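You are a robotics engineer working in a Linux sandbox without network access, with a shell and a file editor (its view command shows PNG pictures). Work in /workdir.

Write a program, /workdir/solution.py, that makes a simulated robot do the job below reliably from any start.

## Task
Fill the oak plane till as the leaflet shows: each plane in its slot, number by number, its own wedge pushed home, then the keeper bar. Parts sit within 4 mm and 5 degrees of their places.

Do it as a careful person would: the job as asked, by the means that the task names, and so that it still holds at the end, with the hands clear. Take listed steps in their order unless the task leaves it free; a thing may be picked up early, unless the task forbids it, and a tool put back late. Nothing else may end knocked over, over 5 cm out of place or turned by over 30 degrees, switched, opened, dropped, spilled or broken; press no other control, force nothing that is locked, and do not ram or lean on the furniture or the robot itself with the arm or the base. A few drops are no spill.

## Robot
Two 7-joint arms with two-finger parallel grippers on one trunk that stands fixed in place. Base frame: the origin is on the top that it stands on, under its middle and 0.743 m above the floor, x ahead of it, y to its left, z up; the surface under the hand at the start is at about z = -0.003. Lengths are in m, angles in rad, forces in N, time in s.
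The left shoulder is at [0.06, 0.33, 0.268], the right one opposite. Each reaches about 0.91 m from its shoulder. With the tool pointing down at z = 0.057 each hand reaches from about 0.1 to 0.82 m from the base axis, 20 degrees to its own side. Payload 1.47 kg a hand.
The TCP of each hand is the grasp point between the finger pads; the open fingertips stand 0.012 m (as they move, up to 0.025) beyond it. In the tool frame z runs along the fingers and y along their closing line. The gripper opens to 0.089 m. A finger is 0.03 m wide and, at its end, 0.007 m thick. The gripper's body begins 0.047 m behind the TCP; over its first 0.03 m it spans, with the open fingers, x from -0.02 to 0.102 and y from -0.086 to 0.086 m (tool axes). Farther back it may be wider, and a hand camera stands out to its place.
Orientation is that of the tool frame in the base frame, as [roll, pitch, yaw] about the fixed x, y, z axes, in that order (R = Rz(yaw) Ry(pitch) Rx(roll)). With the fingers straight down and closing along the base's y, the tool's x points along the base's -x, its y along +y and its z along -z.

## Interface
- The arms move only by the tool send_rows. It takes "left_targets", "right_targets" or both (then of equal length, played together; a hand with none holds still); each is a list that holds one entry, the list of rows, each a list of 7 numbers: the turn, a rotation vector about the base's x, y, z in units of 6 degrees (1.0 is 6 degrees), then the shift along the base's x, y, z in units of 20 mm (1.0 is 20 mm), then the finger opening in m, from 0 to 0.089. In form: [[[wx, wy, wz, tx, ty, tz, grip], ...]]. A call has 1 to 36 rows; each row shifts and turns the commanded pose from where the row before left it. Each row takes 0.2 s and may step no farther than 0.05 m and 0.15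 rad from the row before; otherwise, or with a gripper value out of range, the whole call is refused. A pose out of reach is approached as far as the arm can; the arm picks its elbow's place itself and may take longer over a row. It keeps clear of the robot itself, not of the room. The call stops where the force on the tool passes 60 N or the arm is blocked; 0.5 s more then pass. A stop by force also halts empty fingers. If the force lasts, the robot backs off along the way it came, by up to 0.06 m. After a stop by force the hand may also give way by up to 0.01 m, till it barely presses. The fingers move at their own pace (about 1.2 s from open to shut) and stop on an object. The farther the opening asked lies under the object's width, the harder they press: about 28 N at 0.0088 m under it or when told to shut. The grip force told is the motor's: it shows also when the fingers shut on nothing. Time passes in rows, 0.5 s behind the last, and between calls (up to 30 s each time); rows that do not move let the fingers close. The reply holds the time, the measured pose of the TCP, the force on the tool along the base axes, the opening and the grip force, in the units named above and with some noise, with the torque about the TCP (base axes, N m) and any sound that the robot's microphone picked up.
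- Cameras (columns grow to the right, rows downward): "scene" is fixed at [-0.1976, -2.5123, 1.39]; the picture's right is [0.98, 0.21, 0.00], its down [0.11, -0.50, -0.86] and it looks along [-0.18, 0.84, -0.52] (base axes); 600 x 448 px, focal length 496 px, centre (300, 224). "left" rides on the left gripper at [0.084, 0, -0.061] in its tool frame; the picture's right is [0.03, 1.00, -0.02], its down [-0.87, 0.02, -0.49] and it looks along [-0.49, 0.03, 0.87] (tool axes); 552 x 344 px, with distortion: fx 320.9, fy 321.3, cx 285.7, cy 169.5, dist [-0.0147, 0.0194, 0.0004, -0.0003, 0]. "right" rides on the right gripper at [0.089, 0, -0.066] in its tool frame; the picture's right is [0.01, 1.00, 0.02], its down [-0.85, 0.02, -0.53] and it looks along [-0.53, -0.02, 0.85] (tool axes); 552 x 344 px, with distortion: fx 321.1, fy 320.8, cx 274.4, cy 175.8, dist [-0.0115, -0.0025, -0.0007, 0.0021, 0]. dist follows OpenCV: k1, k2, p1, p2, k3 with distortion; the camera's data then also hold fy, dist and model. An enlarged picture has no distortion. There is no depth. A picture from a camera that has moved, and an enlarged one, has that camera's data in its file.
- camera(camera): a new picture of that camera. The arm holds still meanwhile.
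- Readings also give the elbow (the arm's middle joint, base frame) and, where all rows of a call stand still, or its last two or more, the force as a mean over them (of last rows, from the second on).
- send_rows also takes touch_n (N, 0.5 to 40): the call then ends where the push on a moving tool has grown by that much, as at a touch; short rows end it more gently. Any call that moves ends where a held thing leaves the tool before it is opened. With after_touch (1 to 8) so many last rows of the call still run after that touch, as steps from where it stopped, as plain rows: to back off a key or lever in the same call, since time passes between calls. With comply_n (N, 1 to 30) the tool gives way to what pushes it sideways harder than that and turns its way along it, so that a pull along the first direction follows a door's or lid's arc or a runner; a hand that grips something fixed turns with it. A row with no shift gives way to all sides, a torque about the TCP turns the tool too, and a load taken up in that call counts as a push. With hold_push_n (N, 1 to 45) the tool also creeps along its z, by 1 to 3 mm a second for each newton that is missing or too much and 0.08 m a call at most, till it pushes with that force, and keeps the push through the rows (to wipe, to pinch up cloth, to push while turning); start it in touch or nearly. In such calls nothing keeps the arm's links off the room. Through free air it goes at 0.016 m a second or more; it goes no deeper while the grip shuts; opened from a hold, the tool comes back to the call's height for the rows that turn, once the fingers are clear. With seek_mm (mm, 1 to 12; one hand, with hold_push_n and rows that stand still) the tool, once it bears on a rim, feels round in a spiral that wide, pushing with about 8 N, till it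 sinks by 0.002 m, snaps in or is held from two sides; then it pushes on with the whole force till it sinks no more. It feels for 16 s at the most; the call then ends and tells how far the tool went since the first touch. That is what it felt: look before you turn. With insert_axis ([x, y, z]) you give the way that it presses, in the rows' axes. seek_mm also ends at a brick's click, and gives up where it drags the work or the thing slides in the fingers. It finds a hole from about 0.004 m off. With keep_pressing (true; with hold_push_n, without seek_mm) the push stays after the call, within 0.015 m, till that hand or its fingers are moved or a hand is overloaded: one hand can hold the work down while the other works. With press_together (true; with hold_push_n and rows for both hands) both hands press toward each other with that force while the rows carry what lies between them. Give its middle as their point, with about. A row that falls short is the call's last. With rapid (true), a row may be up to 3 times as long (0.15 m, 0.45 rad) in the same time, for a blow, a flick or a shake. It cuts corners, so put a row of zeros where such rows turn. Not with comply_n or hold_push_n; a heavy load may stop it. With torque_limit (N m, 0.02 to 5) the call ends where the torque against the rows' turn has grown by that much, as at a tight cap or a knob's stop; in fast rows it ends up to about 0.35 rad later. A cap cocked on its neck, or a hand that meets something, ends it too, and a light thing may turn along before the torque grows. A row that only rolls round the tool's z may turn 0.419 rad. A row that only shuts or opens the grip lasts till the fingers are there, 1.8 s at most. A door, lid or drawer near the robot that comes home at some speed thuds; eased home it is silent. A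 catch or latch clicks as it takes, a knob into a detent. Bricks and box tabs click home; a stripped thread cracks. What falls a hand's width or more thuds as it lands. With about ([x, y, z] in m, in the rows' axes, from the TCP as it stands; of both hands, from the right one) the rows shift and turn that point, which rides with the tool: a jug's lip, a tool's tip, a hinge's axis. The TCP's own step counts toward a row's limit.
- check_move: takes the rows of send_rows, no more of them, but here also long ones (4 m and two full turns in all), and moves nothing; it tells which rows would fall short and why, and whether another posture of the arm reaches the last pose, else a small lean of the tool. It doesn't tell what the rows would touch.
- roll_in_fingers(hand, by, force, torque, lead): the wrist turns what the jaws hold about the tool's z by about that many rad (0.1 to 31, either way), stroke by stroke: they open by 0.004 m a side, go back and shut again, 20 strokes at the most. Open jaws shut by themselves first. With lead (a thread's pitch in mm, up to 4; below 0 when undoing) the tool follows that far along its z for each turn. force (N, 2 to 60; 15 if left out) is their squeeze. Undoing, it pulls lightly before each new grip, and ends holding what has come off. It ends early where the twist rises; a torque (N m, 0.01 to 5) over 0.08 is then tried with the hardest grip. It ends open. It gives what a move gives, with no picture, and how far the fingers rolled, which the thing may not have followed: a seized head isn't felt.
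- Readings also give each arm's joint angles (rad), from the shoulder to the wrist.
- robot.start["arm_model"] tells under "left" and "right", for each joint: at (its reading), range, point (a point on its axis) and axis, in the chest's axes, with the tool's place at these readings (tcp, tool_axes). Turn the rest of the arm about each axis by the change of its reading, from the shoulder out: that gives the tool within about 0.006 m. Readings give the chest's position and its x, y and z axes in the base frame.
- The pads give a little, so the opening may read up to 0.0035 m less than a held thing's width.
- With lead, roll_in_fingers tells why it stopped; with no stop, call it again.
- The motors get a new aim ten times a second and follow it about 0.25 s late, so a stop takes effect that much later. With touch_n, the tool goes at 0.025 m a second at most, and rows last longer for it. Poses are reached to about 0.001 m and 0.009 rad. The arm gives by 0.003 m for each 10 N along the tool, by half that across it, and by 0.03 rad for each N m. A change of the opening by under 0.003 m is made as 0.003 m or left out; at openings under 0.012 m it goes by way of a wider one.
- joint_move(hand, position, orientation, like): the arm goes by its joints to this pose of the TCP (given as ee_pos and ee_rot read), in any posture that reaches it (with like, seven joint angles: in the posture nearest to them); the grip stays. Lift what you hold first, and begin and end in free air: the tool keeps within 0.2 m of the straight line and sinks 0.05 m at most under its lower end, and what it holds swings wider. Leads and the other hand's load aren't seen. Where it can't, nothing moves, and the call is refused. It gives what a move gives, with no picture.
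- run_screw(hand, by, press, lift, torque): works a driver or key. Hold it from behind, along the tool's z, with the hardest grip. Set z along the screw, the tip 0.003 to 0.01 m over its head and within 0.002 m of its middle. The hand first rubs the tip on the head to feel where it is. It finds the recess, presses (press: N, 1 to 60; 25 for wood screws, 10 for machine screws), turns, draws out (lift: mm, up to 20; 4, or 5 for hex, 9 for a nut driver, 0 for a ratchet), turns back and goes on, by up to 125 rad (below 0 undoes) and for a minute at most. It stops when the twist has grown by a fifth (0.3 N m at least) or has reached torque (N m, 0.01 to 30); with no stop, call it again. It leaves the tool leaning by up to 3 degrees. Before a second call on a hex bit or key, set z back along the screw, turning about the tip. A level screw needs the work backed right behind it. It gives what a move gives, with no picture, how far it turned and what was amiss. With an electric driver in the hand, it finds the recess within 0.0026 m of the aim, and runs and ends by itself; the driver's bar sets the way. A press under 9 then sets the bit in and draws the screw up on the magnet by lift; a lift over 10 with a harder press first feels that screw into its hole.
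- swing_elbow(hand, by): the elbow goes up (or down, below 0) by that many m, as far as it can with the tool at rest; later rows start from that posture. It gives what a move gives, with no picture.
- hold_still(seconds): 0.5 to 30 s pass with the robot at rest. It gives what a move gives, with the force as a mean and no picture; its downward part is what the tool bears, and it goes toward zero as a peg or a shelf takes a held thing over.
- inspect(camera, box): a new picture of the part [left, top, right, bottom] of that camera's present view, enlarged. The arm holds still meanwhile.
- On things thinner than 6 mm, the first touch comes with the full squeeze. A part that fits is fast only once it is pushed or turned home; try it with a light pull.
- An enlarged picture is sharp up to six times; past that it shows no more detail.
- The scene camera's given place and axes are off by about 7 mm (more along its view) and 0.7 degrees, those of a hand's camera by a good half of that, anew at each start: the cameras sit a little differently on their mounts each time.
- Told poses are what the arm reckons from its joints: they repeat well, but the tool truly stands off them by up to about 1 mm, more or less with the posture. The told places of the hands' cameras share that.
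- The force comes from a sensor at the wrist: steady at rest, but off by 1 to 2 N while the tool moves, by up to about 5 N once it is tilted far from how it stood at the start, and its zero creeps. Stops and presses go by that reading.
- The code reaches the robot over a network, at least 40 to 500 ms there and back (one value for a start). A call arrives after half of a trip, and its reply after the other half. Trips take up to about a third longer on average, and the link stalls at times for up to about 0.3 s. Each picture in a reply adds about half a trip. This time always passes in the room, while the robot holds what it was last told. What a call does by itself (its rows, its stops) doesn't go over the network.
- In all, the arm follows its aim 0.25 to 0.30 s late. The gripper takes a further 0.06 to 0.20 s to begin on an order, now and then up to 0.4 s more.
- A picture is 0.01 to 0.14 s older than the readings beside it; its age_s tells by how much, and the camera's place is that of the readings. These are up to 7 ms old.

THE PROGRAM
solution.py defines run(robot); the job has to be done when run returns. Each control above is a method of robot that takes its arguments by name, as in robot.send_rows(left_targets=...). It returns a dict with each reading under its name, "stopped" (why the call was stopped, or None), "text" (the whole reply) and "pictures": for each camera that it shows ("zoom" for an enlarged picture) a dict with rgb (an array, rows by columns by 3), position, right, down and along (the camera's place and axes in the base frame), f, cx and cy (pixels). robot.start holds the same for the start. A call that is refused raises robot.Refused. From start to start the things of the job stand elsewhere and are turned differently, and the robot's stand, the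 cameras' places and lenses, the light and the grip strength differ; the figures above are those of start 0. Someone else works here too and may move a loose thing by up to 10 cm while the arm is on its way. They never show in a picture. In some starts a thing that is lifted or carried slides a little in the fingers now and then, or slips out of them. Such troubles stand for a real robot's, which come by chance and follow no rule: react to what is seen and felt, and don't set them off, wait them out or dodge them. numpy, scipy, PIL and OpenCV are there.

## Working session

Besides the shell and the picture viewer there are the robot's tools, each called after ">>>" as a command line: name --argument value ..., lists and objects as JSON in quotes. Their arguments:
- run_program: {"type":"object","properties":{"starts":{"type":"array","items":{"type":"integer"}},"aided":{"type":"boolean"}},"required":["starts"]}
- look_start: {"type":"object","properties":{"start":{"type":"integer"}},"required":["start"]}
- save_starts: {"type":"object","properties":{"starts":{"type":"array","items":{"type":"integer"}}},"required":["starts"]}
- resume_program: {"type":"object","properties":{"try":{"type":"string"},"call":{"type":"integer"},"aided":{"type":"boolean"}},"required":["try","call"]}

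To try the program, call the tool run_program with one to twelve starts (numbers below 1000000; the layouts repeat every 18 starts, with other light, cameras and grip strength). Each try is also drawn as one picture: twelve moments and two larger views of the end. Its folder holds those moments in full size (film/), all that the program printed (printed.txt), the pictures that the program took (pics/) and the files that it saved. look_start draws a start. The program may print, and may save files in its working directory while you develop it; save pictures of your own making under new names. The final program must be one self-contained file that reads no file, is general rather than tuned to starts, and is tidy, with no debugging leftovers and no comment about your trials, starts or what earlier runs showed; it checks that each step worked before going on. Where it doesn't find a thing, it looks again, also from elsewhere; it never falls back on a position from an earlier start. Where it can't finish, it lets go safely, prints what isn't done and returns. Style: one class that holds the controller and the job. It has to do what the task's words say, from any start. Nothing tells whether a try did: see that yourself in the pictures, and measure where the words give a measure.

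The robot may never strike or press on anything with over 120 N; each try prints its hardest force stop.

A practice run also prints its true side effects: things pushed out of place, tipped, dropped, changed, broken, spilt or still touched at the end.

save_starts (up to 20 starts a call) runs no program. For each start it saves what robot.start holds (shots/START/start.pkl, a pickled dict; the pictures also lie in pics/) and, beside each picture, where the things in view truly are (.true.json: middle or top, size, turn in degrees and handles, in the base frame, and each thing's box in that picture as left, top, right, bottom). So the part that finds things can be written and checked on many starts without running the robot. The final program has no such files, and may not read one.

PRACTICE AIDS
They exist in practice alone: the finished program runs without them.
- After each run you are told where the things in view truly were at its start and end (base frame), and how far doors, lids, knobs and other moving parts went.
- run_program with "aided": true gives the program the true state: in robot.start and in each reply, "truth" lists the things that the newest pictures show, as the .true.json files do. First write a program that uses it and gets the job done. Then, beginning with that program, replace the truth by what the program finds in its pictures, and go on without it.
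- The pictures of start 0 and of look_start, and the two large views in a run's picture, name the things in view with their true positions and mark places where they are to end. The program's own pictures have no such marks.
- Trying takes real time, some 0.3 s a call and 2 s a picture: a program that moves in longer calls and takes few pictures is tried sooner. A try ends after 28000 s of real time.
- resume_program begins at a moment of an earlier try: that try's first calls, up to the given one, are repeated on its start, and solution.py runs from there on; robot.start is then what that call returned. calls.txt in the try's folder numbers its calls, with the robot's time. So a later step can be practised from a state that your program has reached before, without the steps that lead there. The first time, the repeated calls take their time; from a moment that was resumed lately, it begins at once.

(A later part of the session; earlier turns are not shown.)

>>> run_program --starts '[0,1,3,4,7,11]' --aided true

```text
start 0: the program ran to its end; ended at 1773 s after 810 calls; force stops 0; side effects: none; picture: runs/038_start0/film.png
truly, at the start (base frame, m): black plane middle [0.351, 0.301, 0.03], turned 174.0 degrees; black wedge middle [0.312, -0.105, 0.016], turned -171.0 degrees; orange plane middle [0.35, 0.249, 0.03], turned -179.0 degrees; orange wedge middle [0.332, -0.239, 0.016], turned -171.0 degrees; cream plane middle [0.28, 0.379, 0.03], turned -8.0 degrees; cream wedge middle [0.522, -0.169, 0.008], turned 102.0 degrees; red plane middle [0.25, 0.546, 0.03], turned 176.0 degrees; red wedge middle [0.325, -0.194, 0.016], turned -171.0 degrees; brown plane middle [0.277, 0.437, 0.03], turned -4.0 degrees; brown wedge middle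 [0.319, -0.15, 0.016], turned -171.0 degrees; keeper bar middle [0.292, -0.364, 0.003], turned 21.0 degrees; oak plane till middle [0.351, 0.079, 0.051], turned -88.0 degrees; leaflet middle [0.61, 0.17, 0.129], turned -78.0 degrees; wedge rest middle [0.323, -0.194, 0.004], turned -81.0 degrees
truly, at the end (base frame, m): black plane middle [0.351, 0.184, 0.05], turned -178.0 degrees; black wedge middle [0.34, 0.184, 0.088], turned -178.0 degrees; orange plane middle [0.352, 0.141, 0.05], turned -178.0 degrees; orange wedge middle [0.347, -0.31, -0.001], turned -166.0 degrees; cream plane middle [0.354, 0.093, 0.05], turned -179.0 degrees; cream wedge middle [0.343, 0.093, 0.088], turned -179.0 degrees; red plane middle [0.356, 0.041, 0.05], turned -178.0 degrees; red wedge middle [0.345, 0.041, 0.088], turned -178.0 degrees; brown plane middle [0.358, -0.016, 0.05], turned -178.0 degrees; brown wedge middle [0.346, -0.016, 0.088], turned -179.0 degrees; keeper bar middle [0.42, 0.08, 0.091], turned 92.0 degrees; oak plane till middle [0.351, 0.079, 0.051], turned -88.0 degrees; wedge rest middle [0.323, -0.194, 0.004], turned -81.0 degrees; leaflet middle [0.61, 0.17, 0.129], turned -78.0 degrees
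truly, parts that move: flat brown box inner wall turns from 90 (shut) to 0 (open) degrees: -0 at the start, -0 to -0 on the way, -0 at the end; flat brown box wall top turns from 90 (shut) to 0 (open) degrees: -0 at the start, -0 to -0 on the way, -0 at the end
blap:55+43, orap:98+41, crep:139+88 x2, redp:227+44, brop:271+71, blaw:342+58, oraw:400+80 FAIL, crew:480+81, redw:561+92, brow:653+92, oakk:745+65

start 1: the program ran to its end; ended at 1794 s after 648 calls; force stops 0; side effects: none; picture: runs/038_start1/film.png
truly, at the start (base frame, m): black plane middle [0.257, 0.421, 0.025], turned 174.0 degrees; black wedge middle [0.341, -0.109, 0.012], turned 172.0 degrees; orange plane middle [0.289, 0.268, 0.025], turned 176.0 degrees; orange wedge middle [0.323, -0.234, 0.012], turned 172.0 degrees; cream plane middle [0.252, 0.485, 0.025], turned 5.0 degrees; cream wedge middle [0.329, -0.192, 0.012], turned 172.0 degrees; red plane middle [0.348, 0.579, 0.025], turned -5.0 degrees; red wedge middle [0.317, -0.275, 0.012], turned 172.0 degrees; brown plane middle [0.284, 0.344, 0.025], turned -171.0 degrees; brown wedge middle [0.335, -0.151, 0.012], turned 172.0 degrees; keeper bar middle [0.282, -0.402, -0.001], turned 136.0 degrees; leaflet middle [0.588, 0.021, 0.125], turned -100.0 degrees; oak plane till middle [0.34, 0.072, 0.046], turned -94.0 degrees; wedge rest middle [0.327, -0.192, 0.0], turned -98.0 degrees
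truly, at the end (base frame, m): black plane middle [0.35, 0.175, 0.045], turned 177.0 degrees; black wedge middle [0.331, -0.067, 0.003], turned 175.0 degrees; orange plane middle [0.327, 0.292, 0.004], turned -168.0 degrees; orange wedge middle [0.323, -0.233, 0.012], turned 171.0 degrees; cream plane middle [0.345, 0.087, 0.045], turned 176.0 degrees; cream wedge middle [0.334, 0.087, 0.081], turned 177.0 degrees; red plane middle [0.354, 0.675, 0.009], turned -4.0 degrees; red wedge middle [0.317, -0.274, 0.012], turned 171.0 degrees; brown plane middle [0.339, -0.021, 0.045], turned 176.0 degrees; brown wedge middle [0.328, -0.02, 0.081], turned 176.0 degrees; keeper bar middle [0.408, 0.069, 0.085], turned 86.0 degrees; oak plane till middle [0.34, 0.072, 0.046], turned -94.0 degrees; leaflet middle [0.588, 0.021, 0.125], turned -100.0 degrees; wedge rest middle [0.327, -0.191, 0.0], turned -99.0 degrees
truly, parts that move: flat brown box inner wall turns from 90 (shut) to 0 (open) degrees: -0 at the start, -0 to -0 on the way, -0 at the end; flat brown box wall top turns from 90 (shut) to 0 (open) degrees: -0 at the start, -0 to -0 on the way, -0 at the end
blap:41+42, orap:83+76 FAIL, crep:159+41, redp:200+97 FAIL, brop:297+61, blaw:358+78 FAIL, crew:436+87, brow:523+78, oakk:601+47

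start 3: the program ran to its end; ended at 1722 s after 782 calls; force stops 0; side effects: none; picture: runs/038_start3/film.png
truly, at the start (base frame, m): black plane middle [0.44, 0.542, 0.036], turned -49.0 degrees; black wedge middle [0.326, -0.277, 0.019], turned 178.0 degrees; orange plane middle [0.341, 0.227, 0.036], turned -179.0 degrees; orange wedge middle [0.332, -0.145, 0.019], turned 178.0 degrees; cream plane middle [0.322, 0.285, 0.036], turned 177.0 degrees; cream wedge middle [0.447, -0.264, 0.012], turned 108.0 degrees; red plane middle [0.292, 0.437, 0.036], turned 4.0 degrees; red wedge middle [0.328, -0.233, 0.019], turned 178.0 degrees; brown plane middle [0.418, 0.341, 0.036], turned 175.0 degrees; brown wedge middle [0.33, -0.189, 0.019], turned 178.0 degrees; keeper bar middle [0.386, -0.445, 0.007], turned -16.0 degrees; leaflet middle [0.583, 0.051, 0.132], turned -91.0 degrees; oak plane till middle [0.334, 0.042, 0.06], turned -92.0 degrees
truly, at the end (base frame, m): black plane middle [0.343, 0.169, 0.058], turned 178.0 degrees; black wedge middle [0.331, 0.169, 0.099], turned 178.0 degrees; orange plane middle [0.342, 0.122, 0.058], turned 178.0 degrees; orange wedge middle [0.329, 0.122, 0.099], turned 178.0 degrees; cream plane middle [0.34, 0.069, 0.058], turned 178.0 degrees; cream wedge middle [0.327, 0.069, 0.099], turned 178.0 degrees; red plane middle [0.337, 0.01, 0.058], turned 178.0 degrees; red wedge middle [0.325, 0.01, 0.099], turned 178.0 degrees; brown plane middle [0.333, -0.053, 0.058], turned 178.0 degrees; brown wedge middle [0.378, -0.24, 0.015], turned 168.0 degrees; keeper bar middle [0.411, 0.05, 0.104], turned 88.0 degrees; oak plane till middle [0.334, 0.053, 0.06], turned -92.0 degrees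; leaflet middle [0.583, 0.051, 0.132], turned -91.0 degrees; wedge rest middle [0.325, -0.232, 0.006], turned -92.0 degrees
blap:48+60, orap:108+43, crep:151+78 x2, redp:229+87 x3, brop:316+42, blaw:358+88, oraw:446+61, crew:507+87, redw:594+90, brow:684+46 FAIL, oakk:733+49

start 4: the program ran to its end; ended at 1533 s after 700 calls; force stops 0; side effects: none; picture: runs/038_start4/film.png
truly, at the start (base frame, m): black plane middle [0.321, 0.365, 0.026], turned -4.0 degrees; black wedge middle [0.227, -0.14, 0.012], turned 14.0 degrees; orange plane middle [0.409, 0.663, 0.026], turned -144.0 degrees; orange wedge middle [0.197, -0.017, 0.012], turned 14.0 degrees; cream plane middle [0.43, 0.474, 0.026], turned -10.0 degrees; cream wedge middle [0.237, -0.181, 0.012], turned 14.0 degrees; red plane middle [0.36, 0.556, 0.026], turned 173.0 degrees; red wedge middle [0.439, -0.126, 0.005], turned 94.0 degrees; brown plane middle [0.274, 0.449, 0.026], turned 163.0 degrees; brown wedge middle [0.207, -0.058, 0.012], turned 14.0 degrees; keeper bar middle [0.465, -0.332, 0.0], turned -142.0 degrees; oak plane till middle [0.344, 0.184, 0.048], turned -95.0 degrees; leaflet middle [0.596, 0.209, 0.126], turned -89.0 degrees; wedge rest middle [0.215, -0.098, 0.0], turned -76.0 degrees
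truly, at the end (base frame, m): black plane middle [0.358, 0.288, 0.047], turned 175.0 degrees; black wedge middle [0.347, 0.288, 0.084], turned 175.0 degrees; orange plane middle [0.354, 0.246, 0.047], turned 175.0 degrees; orange wedge middle [0.343, 0.247, 0.084], turned 175.0 degrees; cream plane middle [0.35, 0.198, 0.047], turned 175.0 degrees; cream wedge middle [0.339, 0.199, 0.084], turned 176.0 degrees; red plane middle [0.345, 0.145, 0.047], turned 175.0 degrees; red wedge middle [0.334, 0.146, 0.084], turned 175.0 degrees; brown plane middle [0.323, 0.478, 0.013], turned 171.0 degrees; brown wedge middle [0.212, -0.045, 0.012], turned 10.0 degrees; keeper bar middle [0.413, 0.178, 0.088], turned 85.0 degrees; oak plane till middle [0.345, 0.184, 0.048], turned -95.0 degrees; leaflet middle [0.606, 0.204, 0.126], turned -91.0 degrees; wedge rest middle [0.217, -0.086, 0.0], turned -80.0 degrees
blap:49+58, orap:107+42, crep:149+41, redp:190+42, brop:232+41 FAIL, blaw:276+160 x4, oraw:436+61, crew:497+84, redw:581+71, oakk:652+48

start 7: the program ran to its end; ended at 2010 s after 855 calls; force stops 0; side effects: none; picture: runs/038_start7/film.png
truly, at the start (base frame, m): black plane middle [0.403, 0.266, 0.023], turned 176.0 degrees; black wedge middle [0.333, -0.236, 0.009], turned -170.0 degrees; orange plane middle [0.454, 0.608, 0.023], turned -175.0 degrees; orange wedge middle [0.477, -0.113, 0.001], turned -125.0 degrees; cream plane middle [0.293, 0.498, 0.023], turned -11.0 degrees; cream wedge middle [0.455, -0.237, 0.001], turned -107.0 degrees; red plane middle [0.404, 0.351, 0.023], turned 3.0 degrees; red wedge middle [0.326, -0.197, 0.009], turned -170.0 degrees; brown plane middle [0.412, 0.421, 0.023], turned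 -180.0 degrees; brown wedge middle [0.319, -0.157, 0.009], turned -170.0 degrees; keeper bar middle [0.306, -0.373, -0.003], turned 17.0 degrees; leaflet middle [0.63, 0.008, 0.123], turned -91.0 degrees; oak plane till middle [0.35, 0.086, 0.044], turned -90.0 degrees; wedge rest middle [0.323, -0.197, -0.003], turned -80.0 degrees
truly, at the end (base frame, m): black plane middle [0.355, 0.191, 0.043], turned 180.0 degrees; black wedge middle [0.343, 0.191, 0.08], turned 180.0 degrees; orange plane middle [0.354, 0.148, 0.043], turned 180.0 degrees; orange wedge middle [0.343, 0.148, 0.08], turned 180.0 degrees; cream plane middle [0.354, 0.101, 0.043], turned 180.0 degrees; cream wedge middle [0.343, 0.101, 0.08], turned -180.0 degrees; red plane middle [0.354, 0.048, 0.043], turned 180.0 degrees; red wedge middle [0.331, -0.153, 0.005], turned 169.0 degrees; brown plane middle [0.354, -0.009, 0.043], turned 180.0 degrees; brown wedge middle [0.343, -0.009, 0.08], turned 180.0 degrees; keeper bar middle [0.42, 0.086, 0.084], turned 90.0 degrees; oak plane till middle [0.35, 0.086, 0.044], turned -90.0 degrees; wedge rest middle [0.343, -0.149, -0.003], turned -92.0 degrees; leaflet middle [0.63, 0.008, 0.123], turned -91.0 degrees
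truly, parts that move: flat brown box inner wall turns from 90 (shut) to 0 (open) degrees: -0 at the start, -0 to -0 on the way, -0 at the end
blap:55+42, orap:97+103 x3, crep:200+90 x2, redp:290+43, brop:333+60 x2, blaw:393+72, oraw:465+71, crew:536+58, redw:594+140 FAIL, brow:734+73, oakk:807+48

start 11: the program ran to its end; ended at 2517 s after 896 calls; force stops 0; side effects: tl wedge2 was dropped, not set down; picture: runs/038_start11/film.png
truly, at the start (base frame, m): black plane middle [0.358, 0.244, 0.031], turned 1.0 degrees; black wedge middle [0.305, -0.288, 0.015], turned -168.0 degrees; orange plane middle [0.36, 0.362, 0.031], turned 0.0 degrees; orange wedge middle [0.278, -0.161, 0.015], turned -168.0 degrees; cream plane middle [0.239, 0.524, 0.031], turned -2.0 degrees; cream wedge middle [0.315, -0.33, 0.015], turned -168.0 degrees; red plane middle [0.243, 0.411, 0.031], turned -173.0 degrees; red wedge middle [0.296, -0.246, 0.015], turned -168.0 degrees; brown plane middle [0.275, 0.305, 0.031], turned -180.0 degrees; brown wedge middle [0.416, -0.233, 0.007], turned 110.0 degrees; keeper bar middle [0.382, -0.453, 0.002], turned -18.0 degrees; leaflet middle [0.583, 0.061, 0.127], turned -87.0 degrees; oak plane till middle [0.287, 0.046, 0.054], turned -87.0 degrees; wedge rest middle [0.294, -0.246, 0.001], turned -78.0 degrees
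truly, at the end (base frame, m): black plane middle [0.285, 0.161, 0.053], turned -177.0 degrees; black wedge middle [0.273, 0.161, 0.094], turned -177.0 degrees; orange plane middle [0.287, 0.115, 0.053], turned -177.0 degrees; orange wedge middle [0.289, -0.16, 0.014], turned -169.0 degrees; cream plane middle [0.291, 0.061, 0.053], turned -177.0 degrees; cream wedge middle [0.316, -0.294, 0.011], turned 169.0 degrees; red plane middle [0.294, 0.004, 0.053], turned -177.0 degrees; red wedge middle [0.309, -0.243, 0.014], turned -169.0 degrees; brown plane middle [0.297, -0.058, 0.053], turned -177.0 degrees; brown wedge middle [0.285, -0.058, 0.094], turned -177.0 degrees; keeper bar middle [0.363, 0.05, 0.098], turned -87.0 degrees; oak plane till middle [0.287, 0.046, 0.054], turned -87.0 degrees; leaflet middle [0.583, 0.061, 0.127], turned -87.0 degrees; wedge rest middle [0.293, -0.242, 0.001], turned -79.0 degrees
truly, parts that move: flat brown box inner wall turns from 90 (shut) to 0 (open) degrees: -0 at the start, -0 to -0 on the way, -0 at the end; flat brown box wall top turns from 90 (shut) to 0 (open) degrees: -0 at the start, -0 to -0 on the way, -0 at the end
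blap:48+60 x2, orap:108+60, crep:168+43, redp:211+41, brop:252+41, blaw:293+79, oraw:372+148 FAIL, crew:520+79 FAIL, redw:599+132 FAIL, brow:731+103 x2, oakk:834+62 x2
```

```bash
cd /workdir; wc -l src/*.py; ls runs | tail -20
```

```text
   371 src/a_geometry.py
   258 src/b_pictures.py
   304 src/c_arms.py
   180 src/d_seeing.py
   244 src/e_finding.py
   581 src/f_job.py
  1938 total
029_start13
030_start11
030_start12
030_start14
030_start16
030_start5
030_start9
031_start5
032_start5
033_start5
034_start5
035_start5
036_start13
037_start13
038_start0
038_start1
038_start11
038_start3
038_start4
038_start7
```

```bash
cd /workdir; cat src/f_job.py
```

```text
    # ------------------------------------------------------------ where parts belong and how to hold them

    def places(self, part):
        """The poses in which a part is where the leaflet shows it."""
        if part.kind == "plane":
            return [self.till.pose @ frame(self.unit * np.array([SLOT_X, SLOT_Y[part.index], SLOT_FLOOR]))]
        if part.kind == "keeper":
            seat = self.unit * np.array([PIN[0], 0, POST_TOP])
            return [self.till.pose @ level(seat, yaw * DEG) for yaw in (90, -90)]
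        mouth = frame(self.unit * np.array([BED_MOUTH, 0, PLANE_HEIGHT]), turn([0, BED_ANGLE, 0]))
        return [self.planes[part.index].pose @ mouth @ frame([self.unit * (HOME_DEPTH - WEDGE_REACH), 0, 0])]

    def place_like(self, part, pose):
        return min(self.places(part), key=lambda place: abs(place - pose).sum())

    def way_in(self, part):
        """The shift that takes a part from just outside its place into it."""
        if part.kind == "wedge":
            return self.places(part)[0][:3, 0] * (HOME_DEPTH + 5) * self.unit
        return -UP * 30 * self.unit

    def short_of(self, part):
        """How far a part still is from its place, along its way in."""
        way = self.way_in(part)
        return (apply(self.places(part)[0], part.shape.middle) - self.middle_of(part)) @ way / norm(way)

    def is_in(self, part, short=2.5 * MM):
        """Whether a part is in its place, or on its way in by no more than short."""
        way, middle, pose = self.way_in(part), frame(part.shape.middle), self.pose_of(part)
        pushed = moved(pose, way / norm(way) * np.clip(self.short_of(part), -3 * MM, short))
        play = (3, 3.5) if self.short_of(part) < 2.5 * MM else (7, 6)
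        return self.short_of(part) < short and close(pushed @ middle, self.place_like(part, pose) @ middle, *play)

    def grips(self, part):
        """Ways to hold a part, best first: the tool's pose in its frame, and how little each is liked.

        The roll tells from which side the tool comes; only a final grip can put the part in.
        """
        grips = []
        for roll in (0, 90, -90, 180):
            side = frame(rotation=turn([roll * DEG, 0, 0]))
            points = part.shape.points @ side[:3, :3]
            alongs, depths, leans = GRIPS["blade" if roll and part.kind == "wedge" else part.kind]
            for along, lean, depth, yaw in itertools.product(alongs, leans, depths, (0, np.pi)):
                across = points[abs(points[:, 0] - along * self.unit) < 16 * MM, 1]
                width = across.max() - across.min()
                lowest = max(points[:, 2].max() - depth * self.unit, points[:, 2].min() + 2.5 * MM)
                tip, sine, cosine = fingertip(width), np.sin(lean * DEG), np.cos(lean * DEG)
                position = [along * self.unit - (tip - 12 * MM) * sine, across.min() + width / 2,
                            lowest + (tip - 3 * MM) * cosine + (13 * abs(sine) + 3) * MM]
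                pose = side @ frame(position, turn([0, -lean * DEG, 0]) @ pointing(yaw))
                grips.append(Record(pose=pose, entry=pose, width=width, along=along, depth=depth * self.unit, roll=roll, cost=alongs[along] + depths[depth], what=(along, lean, depth, round(yaw), roll),
                                    final=not roll and (part.kind != "wedge" or (along < 10 and lean > 0 and yaw > 0))))
        return sorted(grips, key=lambda grip: grip.cost)

    def entries(self, part, grip):
        """Ways for the fingers to come round a part for a grip, each with how little it is liked.

        Beside something tall, or if the part leans, they may come askew: it rights itself as they shut.
        """
        pivot = grip.pose @ frame([0, 0, fingertip(grip.width) - grip.depth / 2])
        slant = -wrap(np.arctan2(part.pose[2, 1], part.pose[2, 2]) + grip.roll * DEG) / DEG
        for askew in (0, 4, -4, 8, -8) + ((slant / 2, slant, 1.3 * slant) if 8 < abs(slant) < 40 else ()):
            entry = pivot @ frame(rotation=turn(askew * DEG * pivot[0, :3])) @ inverse(pivot) @ grip.pose
            grasp, span = part.pose @ entry, grip.width + max(4 * MM, grip.depth * abs(askew) * DEG)
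            if grasp[2, 2] < -0.6 and abs(grasp[2, 1]) < 0.75:
                spheres = carried(grasp[None], self.body("left", span))[0]
                room, low = self.room(spheres, [part]).min(), spheres[:, 2] < self.top + (REST_TOP - 2) * MM
                if room > MM:
                    cost = max(0, 6 - room / MM) / 2.5 + min(abs(askew) / 3, 3 + abs(askew) / 30)
                    yield Record(pose=entry, opening=min(span + min(1.2 * room, 10 * MM), WIDE_OPEN),
                                 cost=cost + (4 if low.any() and not self.bare(spheres[low]) else 0))
                    if not cost:
                        return

    def free_grips(self, part):
        """The grips for which the fingers have room where the part lies, with their entry and opening."""
        free = []
        for grip in self.grips(part):
            entry = min(self.entries(part, grip), key=lambda entry: entry.cost, default=None)
            if entry and (grip.along > 30 or not part.tight):
                tries = sum(close(grip.pose, plan.grip.pose, *like) for plan in part.tried for like in ((4, 5), (15, 25)))
                grip.entry, grip.opening, grip.cost = entry.pose, entry.opening, grip.cost + entry.cost + tries
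                free.append(grip)
        return free

    def partners(self, part, grip):
        """The grips, a quarter turn nearer to upright, with which the other hand can take a part over."""
        first = carried(grip.pose[None], self.body("right", min(grip.width + 8 * MM, WIDE_OPEN)))[0]
        for other in sorted(self.grips(part), key=lambda other: not other.final):
            if abs(other.roll) == abs(grip.roll) - 90:
                other.opening = min(other.width + 14 * MM, WIDE_OPEN)
                second = carried(other.pose[None], self.body("right", other.opening))[0]
                if (norm(first[:, None, :3] - second[:, :3]) - first[:, None, 3] - second[:, 3]).min() > 8 * MM:
                    yield other

    def reachable_place(self, hand, part, grip):
        """A place of the part into which this hand can put it with this grip, and the wrist's angle there."""
        body, found = self.body(hand, grip.width + 6 * MM), []
        for place in self.places(part) if grip.final else ():
            inside, outside = (self.stance(hand, pose @ grip.pose, body, [part])
                               for pose in (place, self.hovering(part, place)))
            if inside and outside:
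                found.append(Record(place=place, wrist=inside.joints[6]))
        return min(found, key=lambda option: abs(option.wrist), default=None)

    def hovering(self, part, place):
        """Where a part waits before it goes into a place."""
        return moved(place, HOVER * UP - self.way_in(part))

    def pick_options(self, hand, part, grips, direct):
        """The grips that a hand can reach and go on with, about best first, each with its cost and the way to it.

        The tool should stand upright at the part's place or, if it is to set the part down, where that lies.
        """
        stand = self.places(part)[0] if direct else part.pose
        for cost, grip in sorted(((grip.cost + norm(lean_and_yaw(stand @ grip.pose)[0]) / (10 * DEG), grip)
                                  for grip in grips), key=lambda pair: pair[0]):
            grasp, body = part.pose @ grip.entry, self.body(hand, grip.opening)
            there = self.stance(hand, grasp, body, [part])
            target = there and self.reachable_place(hand, part, grip)
            if not there or (direct and not target) or (grip.roll and not any(self.partners(part, grip))):
                continue
            with self.supposing(hand, there.joints):
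                hold = next(self.holds_on_rest(other_hand(hand), part), None) if part.tight else None
            if part.tight and not hold:
                continue
            legs = self.route(hand, self.joints(hand), moved(grasp, 0.1 * way_out(grasp)), body)
            last = legs and self.line(hand, legs[-1].joints, grasp, body, [part])
            if not last or last.room.min() <= 0:
                continue
            if direct:
                loaded = self.body(hand, grip.width, part, inverse(grip.pose))
                lift = self.line(hand, last.joints, moved(grasp, LIFT * UP), loaded, [part])
                onward = lift and self.route(hand, lift.joints, self.hovering(part, target.place) @ grip.pose, loaded, part)
                if not onward or any(leg.curve is None for leg in onward):
                    continue
                cost += 0.3 * abs(target.wrist - there.joints[6])
            yield Record(hand=hand, grip=grip, legs=legs, cost=cost, hold=hold)

    def plan_pick(self, part):
        """A hand, a grip and the way to it, or None; if possible one with which the part can go straight in."""
        near, grips = self.nearest_hand(self.middle_of(part)), self.free_grips(part)
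        dislikes = {hand: (hand != near) + 0.8 * sum(plan.hand == hand for plan in part.tried) for hand in HANDS}
        for direct, hand in sorted(itertools.product((True, False), HANDS), key=lambda way: dislikes[way[1]] - 2 * way[0]):
            suited = [grip for grip in grips if grip.final or not direct]
            if suited:
                self.park(other_hand(hand))
            options = list(itertools.islice(self.pick_options(hand, part, suited, direct), 3))
            if options:
                return min(options, key=lambda option: option.cost)
        return None

    # ------------------------------------------------------------ picking up and letting go

    def shoves(self, part):
        """Free shifts of a part along the top, short ones first, each with the tool's pose behind it and its opening."""
        points, middle, bearing = self.outline_of(part), self.middle_of(part), heading(part.pose)
        least = min(self.room(as_spheres(points), [part]).min(), 0) - 2 * MM
        for distance, quarter, side in itertools.product((0.04, 0.08, 0.13, 0.2), range(4), (1, -1)):
            way, across = turn((bearing + quarter * np.pi / 2) * UP).T[:2]
            path = points + np.linspace(0, distance, 12)[:, None, None] * way
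            front = path[-1][points @ way > (points @ way).max() - 5 * MM]
            if self.room(as_spheres(np.vstack(path)), [part]).min() > least and self.bare(front[::5] + 0.01 * way):
                opening = np.clip(0.7 * np.ptp(points @ across) - 0.025, 0, 0.06)
                rotation = pointing(bearing + (quarter + side - 1) * np.pi / 2, side * 15 * DEG)
                tips = middle + ((points - middle) @ way).min() * way - 0.026 * way
                tips[2] = points[:, 2].min() + min(0.3 * np.ptp(points[:, 2]), 0.01) + 4 * MM
                yield distance * way, frame(tips - fingertip(opening) * rotation[:, 2], rotation), opening

    def shove(self, part):
        """Pushes a part that the fingers can't get round to where they can."""
        start = part.pose
        for (shift, behind, opening), hand in itertools.product(list(self.shoves(part)), HANDS):
            self.park(other_hand(hand))
            body, goal = self.body(hand, opening), moved(behind, shift * (1 + 0.01 / norm(shift)))
            ready = self.stance(hand, behind, body)
            stroke = ready and self.line(hand, ready.joints, goal, body, [part])
            if not stroke or stroke.room.min() < 2 * MM or not self.bare(behind[None, :3, 3]):
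                continue
            part.pose = moved(start, shift)
            helps, part.pose = self.plan_pick(part), start
            if helps:
                self.park(other_hand(hand))
                self.set_fingers(hand, opening)
                if self.go(hand, moved(behind, 0.03 * UP)) and not self.glide(hand, behind, touch_n=5):
                    self.glide(hand, goal, touch_n=12)
                    self.glide(hand, moved(self.aims[hand], 0.05 * UP - 0.01 * shift / norm(shift)))
                    part.pose = moved(start, shift)
                    return

    def close_on(self, hand, part, grip):
        """Brings the open fingers round a part from just outside and shuts them; gives the force in free air."""
        grasp = self.pose_of(part) @ grip.entry
        outside = moved(grasp, 0.04 * way_out(grasp))
        play = 3 * MM if part.kind == "wedge" and grip.roll % 180 else MM + 0.01 * grip.width
        self.move(hand, outside, rest=3)
        unloaded = self.force(hand)
        if not self.glide(hand, grasp, touch_n=6) or close(self.tool(hand), grasp, 4, 2):
            self.set_fingers(hand, 0)
            if abs(self.gap(hand) + 0.2 * MM - grip.width) < play:
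                part.in_hand = inverse(self.tool(hand)) @ grasp @ inverse(grip.pose)
                part.in_hand[1, 3] = inverse(grip.pose)[1, 3]
                self.held = {hand: part, other_hand(hand): None}
                return unloaded
            self.set_fingers(hand, grip.opening)
        self.glide(hand, outside)
        if not any(self.held.values()):
            self.forget(part)
        raise RuntimeError(f"the fingers didn't get round the {part.name}")

    def holds_on_rest(self, hand, wedge):
        """Poses of shut fingers just over a ridge of the rest, beside a wedge that the other hand takes.

        Each comes with the legs that lead to a pose farther out along the fingers.
        """
        pose, body = self.pose_of(wedge), self.body(hand, 0)
        around = np.array(list(itertools.product((-0.008, 0.008), (-0.008, 0.008), (0,))))
        for ridge, along in itertools.product((1.5, -1.5, 2.5, -2.5, 3.5, -3.5, 0.5, -0.5), (38, 18, 58)):
            tips = apply(pose, np.array([along * self.scale, ridge * GROOVE_PITCH, REST_TOP - GROOVE_FLOOR + 14]) * MM)
            if any(self.bare(point[None]) for point in tips + around):
                continue
            for aside, ahead, yaw in itertools.product((15, 0, 25, 35), (0, 20, -20, 35, -35), (0, 180, 90, -90)):
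                lean = turn(-np.sign(ridge) * aside * DEG * pose[:3, 0]) @ turn(ahead * DEG * pose[:3, 1])
                rotation = lean @ pointing(heading(pose) + yaw * DEG)
                over = frame(tips - fingertip(0) * rotation[:, 2], rotation)
                if self.stance(hand, moved(over, -0.005 * UP), body):
                    legs = self.route(hand, self.joints(hand), moved(over, -0.07 * rotation[:, 2]), body)
                    if legs:
                        yield over, legs

    def raise_from_rest(self, hand, down, unloaded):
        """Raises a wedge a little and tells whether it came alone; if it bears its rest's weight, lowers it again."""
        self.move(hand, moved(down, 0.02 * UP), rest=4)
        alone = (unloaded - self.force(hand))[2] < 0.8
        if not alone:
            self.glide(hand, down, 0.003)
        return alone
< truncated lines 240-293 >
...(self.partners(part, grip), 40))
        for spot, yaw, roll in itertools.product(sorted(spots, key=lambda spot: norm(spot - here) + spot[2]),
                                                 (0, 180, 35, -35, 145, -145), {other.roll for other in others}):
            slant = turn([-(grip.roll / 2 if abs(grip.roll) == 90 else 1.5 * roll) * DEG, 0, 0])
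            pose = level(spot, yaw * DEG) @ frame(rotation=slant) @ frame(-part.shape.middle)
            giving = self.stance(giver, pose @ inverse(part.in_hand), self.present_body(giver))
            if giving:
                with self.supposing(giver, giving.joints):
                    taking = next((other for other in others[::3] if other.roll == roll and self.stance(
                        taker, pose @ other.pose, self.body(taker, other.opening), [part])), None)
                if taking:
                    yield pose, taking

    def hand_over(self, giver, grip):
        """Passes a part that lay on its side to the other hand; gives that hand and its grip."""
        part, taker = self.held[giver], other_hand(giver)
        for pose, other in self.meetings(giver, part, grip):
            self.park(taker)
            self.set_fingers(taker, other.opening)
            grasp = pose @ other.pose
            if self.go(giver, pose @ inverse(part.in_hand)) and self.go(taker, moved(grasp, 0.08 * way_out(grasp))):
                self.measure_in_hand(giver, [self.shoot(hand, self.outline_of(part)) for hand in HANDS])
                self.close_on(taker, part, other)
                self.let_go(giver)
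                self.park(giver)
                return taker, other
        raise RuntimeError(f"the hands can't meet to turn the {part.name}")

    def free_spots(self, hand, part):
        """Upright poses of a part on bare mat, with room around it, those handiest for this arm first."""
        handy = (np.array([0.42, self.arms[hand].point[0, 1]]) + self.middle_of(part)[:2]) / 2
        grid = sorted(itertools.product(np.arange(0.18, 0.66, 0.04), np.arange(-0.6, 0.7, 0.04)),
                      key=lambda spot: norm(spot - handy))
        around = np.array(list(itertools.product(np.linspace(-0.5, 0.5, 9), (-0.5, 0, 0.5), (0,))))
        around = around * (part.shape.size + 0.07)
        yaws = sorted(np.arange(-180, 180, 30) * DEG, key=lambda yaw: abs(wrap(yaw - heading(self.pose_of(part)))))
        for spot, yaw in itertools.product(grid, yaws):
            pose = level([*spot, self.top], yaw)
            points = apply(pose, around)
            if self.room(as_spheres(points + 0.02 * UP), [part]).min() > 0.02 and self.bare(points):
                yield pose @ frame(part.shape.middle * [-1, -1, 0])

    def set_down(self, hand):
        """Puts the held part on the mat, where it can be taken anew with a good grip."""
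        part = self.held[hand]
        self.park(other_hand(hand))
        body, grip = self.body(hand, min(self.gap(hand) + 8 * MM, WIDE_OPEN)), inverse(part.in_hand)
        wanted = [good for good in self.grips(part)
                  if good.final and not good.cost and (self.places(part)[0] @ good.pose)[2, 2] < -0.96]
        face = min(self.rests(part, FALLEN), key=lambda rest: (rest @ grip)[2, 2])
        for upright in self.free_spots(hand, part):
            pose = moved(upright, -self.top * UP) @ face
            if (self.stance(hand, pose @ grip, body, [part])
                    and any(self.stance(hand, upright @ good.pose, body, [part]) for good in wanted)
                    and self.go(hand, moved(pose @ grip, 0.045 * UP))):
                self.glide(hand, moved(pose @ grip, -0.01 * UP), 0.004, touch_n=6)
                self.let_go(hand)
                part.pose = pose
                return
        raise RuntimeError(f"there is no place to set the {part.name} down")

    def fetch(self, part):
        """Brings a part over its place with a grip that can put it in; gives the hand that holds it."""
        for _ in range(3):
            plan = self.pick(part)
            hand, grip = plan.hand, plan.grip
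            while grip.roll:
                hand, grip = self.hand_over(hand, grip)
            target = self.reachable_place(hand, part, grip)
            over = target and self.hovering(part, target.place) @ inverse(part.in_hand)
            if target and any(self.go(hand, moved(over, extra * UP)) for extra in (0, -0.009, 0.013)):
                return hand
            self.set_down(hand)
        raise RuntimeError(f"no grip on the {part.name} leads to its place")

    # ------------------------------------------------------------ putting in

    def watch(self, hand, part):
        """Aims a free hand's camera at a part's place from that hand's side."""
        distance, aside, tilt = VIEWS[part.kind]
        point = apply(self.places(part)[0], part.shape.middle) - self.way_in(part) / 2
        side = np.sign(self.arms[hand].point[0, 1])
        self.aim_camera(hand, point, distance, heading(self.till.pose) / DEG - side * (90 + aside), tilt)

    def shoot_place(self, hand, part):
        points = apply(self.places(part)[0], part.shape.points)
        if self.held[hand] is None:
            points = np.vstack([points, points - self.way_in(part) + HOVER * UP])
        return self.shoot(hand, points, 0.02)

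    def measure_place(self, part, views):
        """Measures the till anew, for a wedge also its plane, and ties the views to what was measured."""
        holder = self.planes[part.index] if part.kind == "wedge" else self.till
        self.measure(self.till, views, (2, 2, 0.2, 0, 0, 0.5))
        if holder is not self.till:
            self.measure(holder, views, (1, 0.4, 0.1, 0, 0, 0.2))
        for view in views:
            self.register(view, holder)

    def sight(self, hand, part):
        """Measures a held part against its place with both cameras, and gives that place."""
        views = [self.shoot_place(side, part) for side in HANDS]
        self.measure_place(part, views)
        self.measure_in_hand(hand, views)
        return self.place_like(part, self.pose_of(part))

    def seat(self, hand, part):
        """Lowers a plane or the keeper into its place; where it catches, tries a little to the side."""
        way = self.way_in(part)
        for along, across in ((0, 0), (0, 0), (2.5, 0), (-2.5, 0), (0, 2), (0, -2)):
            goal = self.sight(hand, part) @ frame([along * MM, across * MM, 0]) @ inverse(part.in_hand)
            self.glide(hand, moved(goal, -way), touch_n=8)
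            self.glide(hand, moved(goal, 0.2 * way), 0.004, touch_n=8)
            if self.short_of(part) > 4 * MM:
                self.sight(hand, part)
            if self.short_of(part) < 4 * MM:
                return
            self.move(hand, moved(goal, -1.3 * way))
        raise RuntimeError(f"the {part.name} won't go into its place")

    def enter(self, hand, wedge):
        """Feels a wedge's tip into the mortise: once in, it slides on or holds against a light pull.

        Gives the tool's pose at which the wedge will be home.
        """
        def line_up(across, off_bed):
            place = self.sight(hand, wedge) @ frame([0, across * MM, 0])
            home = place @ inverse(wedge.in_hand)
            goal = moved(home, off_bed * MM * place[:3, 2] - self.way_in(wedge))
            self.send(hand, [*between(self.aims[hand], goal, 0.012)[1:], goal, goal, goal])
            return home, goal, place[:3, 0]

        line_up(0, 4.5)
        for offsets in ((0, 4.5), (1.3, 4.5), (-1.3, 4.5), (0, 7.5), (0, 1.5), (2.6, 4.5), (-2.6, 4.5)):
            home, outside, axis = line_up(*offsets)
            unloaded = self.force(hand)
            if not self.glide(hand, moved(outside, 0.3 * (home - outside)[:3, 3]), 0.0015, touch_n=6):
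                with suppress(RuntimeError):
                    self.sight(hand, wedge)
                    if self.is_in(wedge, (HOME_DEPTH - 5) * self.unit):
                        return home
            for back in (moved(self.aims[hand], -0.004 * axis), moved(outside, 0.003 * UP)):
                stuck = self.send(hand, [*between(self.aims[hand], back, 0.004)[1:], back, back, back], touch_n=12)
                if stuck or (self.force(hand) - unloaded) @ axis > 1:
                    return home
        raise RuntimeError(f"the {wedge.name} won't enter its mortise")

    def push(self, hand, wedge, home, limit):
        """Pushes a wedge down its bed in stages, until it stands firm at the tool's pose home or at a limit (N).

        The arm bends aside under the load, which would cant and jam the wedge. Each stage steers it
        back against the bed, with a side force of at most a quarter of the load.
        """
        axis, *sides = self.places(wedge)[0][:3, :3].T
        command, bend, sliding = self.aims[hand], np.zeros(3), 0.0
        for _ in range(20):
            away = (self.tool(hand) - home)[:3, 3]
            short, load = -away @ axis, max(-self.force(hand) @ axis, 0)
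            sliding = load if short > 3 * MM else sliding
            if short < -4 * MM or load > np.clip(sliding + 8, 18, limit):
                break
            least, most = (GIVE * (sides @ self.force(hand) + share * load) for share in (-0.25, 0.25))
            bend += np.clip((0, -MM) - sides @ away, least, most) @ sides
            step = np.clip(min(short - 4 * MM, (limit - load) * 3 * GIVE), 2 * MM, 15 * MM)
            self.aims[hand], command = command, moved(home, ((command - home)[:3, 3] @ axis + step) * axis + bend)
            if self.glide(hand, command, 0.002, touch_n=min(limit + 5 - load, 40)):
                command = moved(self.tool(hand), -self.force(hand) * GIVE)
                break
        self.aims[hand] = command
        self.glide(hand, self.tool(hand), 0.004)

    def press(self, hand, wedge):
        """Presses a tight wedge home with the shut fingers on its head; tells whether the hand got at it."""
        place = self.places(wedge)[0]
        axis, head = place[:3, 0], np.array([0, 0, HEAD_RADIUS * self.unit])
        self.set_fingers(hand, 0)
        for lean, yaw in itertools.product((10, 0, 20), (np.pi, 0)):
            rotation = place[:3, :3] @ turn([0, -BED_ANGLE - lean * DEG, 0]) @ pointing(yaw)
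            touching, home = (frame(apply(pose, head) - rotation[:, 2] * (fingertip(0) + head[2]), rotation)
                              for pose in (wedge.pose, place))
            if self.stance(hand, home, self.body(hand, 0), [wedge]) and self.go(hand, moved(touching, -0.012 * axis)):
                self.glide(hand, moved(touching, 0.004 * axis), 0.002, touch_n=4)
                self.push(hand, wedge, home, 46)
                self.glide(hand, moved(self.aims[hand], 0.015 * (UP - axis)))
                return True
        return False

    def inspect_place(self, hand, part):
        """Takes a part's pose from a picture of its place if it is there or on its way in, else forgets it."""
        view = self.shoot_place(hand, part)
        self.measure_place(part, [view])
        place, way = self.places(part)[0], self.way_in(part)
        shares = np.arange(0, 0.95, 0.07) if part.kind == "wedge" else (0, 0.35, 0.7)
        spread = (2, 0.3, 0.7, 0, 0.7, 0.2) if part.kind == "wedge" else (1.5, 0.4, 3, 0.3, 2, 0.2)
        found = max((self.fit(part, moved(place, -share * way), [view], spread, place @ frame(part.shape.middle))
                     for share in shares), key=lambda found: found.share)
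        if found.share > SEEN[part.kind]:
            part.pose = found.pose
        else:
            self.forget(part)

    def put_in(self, part):
        """Fetches a part and puts it into its place while the other hand watches."""
        hand = self.fetch(part)
        self.watch(other_hand(hand), part)
        if part.kind == "wedge":
            self.push(hand, part, self.enter(hand, part), 36)
        else:
            self.seat(hand, part)
        self.let_go(hand)
        self.inspect_place(other_hand(hand), part)

    def install(self, part, attempt):
        """Brings a part into its place, and sees that it sits there."""
        entered = (HOME_DEPTH if part.kind == "wedge" else 2.5) * self.unit
        if part.pose is None:
            self.find_again(part, attempt)
        if not self.is_in(part, entered):
            self.put_in(part)
        for hand in HANDS if part.kind == "wedge" else ():
            if part.pose is not None and self.is_in(part, entered) and self.short_of(part) > 1.5 * MM:
                self.park(other_hand(hand))
                if self.press(hand, part):
                    self.watch(hand, part)
                    self.inspect_place(hand, part)
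        if part.pose is None or not self.is_in(part):
            self.forget(part)
            raise RuntimeError(f"the {part.name} doesn't sit in its place")
        if part.kind == "plane":
            part.pose = self.places(part)[0]
        part.done = True

    # ------------------------------------------------------------ the job

    def empty_hands(self):
        for hand in HANDS:
            if self.held[hand]:
                self.set_down(hand)
            elif not self.openings[hand]:
                self.let_go(hand)

    def persist(self, step):
        """Tries a step until it works, each time with empty hands."""
        for attempt in range(ATTEMPTS):
            try:
                self.empty_hands()
                if attempt > 2:
                    self.stand_clear(attempt)
                step(attempt)
                return True
            except (RuntimeError, self.robot.Refused) as trouble:
                print(f"Trouble: {trouble}.")
        return False

    def missing(self):
        return [part for part in self.parts if not part.done]

    def install_next(self, attempt):
        if self.till.near is not None:
            self.find_till_again(attempt)
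        for part in self.missing()[:1]:
            self.install(part, attempt)
            if not self.missing():
                self.check_till()

    def stand_clear(self, attempt):
        for hand in HANDS[::(-1) ** attempt]:
            self.park(hand)

    def lower_and_let_go(self):
        """The last resort for a part that finds no place: lowers it until it is borne."""
        for hand in filter(self.held.get, HANDS):
            with suppress(RuntimeError, self.robot.Refused):
                self.glide(hand, moved(self.aims[hand], -CEILING * UP), touch_n=6)
                self.let_go(hand)

    def run(self):
        going = self.persist(self.survey)
        for _ in range(2 * len(self.parts)):
            going = going and self.missing() and self.persist(self.install_next)
        if not self.persist(self.stand_clear):
            self.lower_and_let_go()
            self.persist(self.stand_clear)
        names = [part.name for part in self.missing()]
        print("Not in place: " + ", ".join(names) + "." if names else "The till is filled.")


def run(robot):
    TillFiller(robot).run()
```

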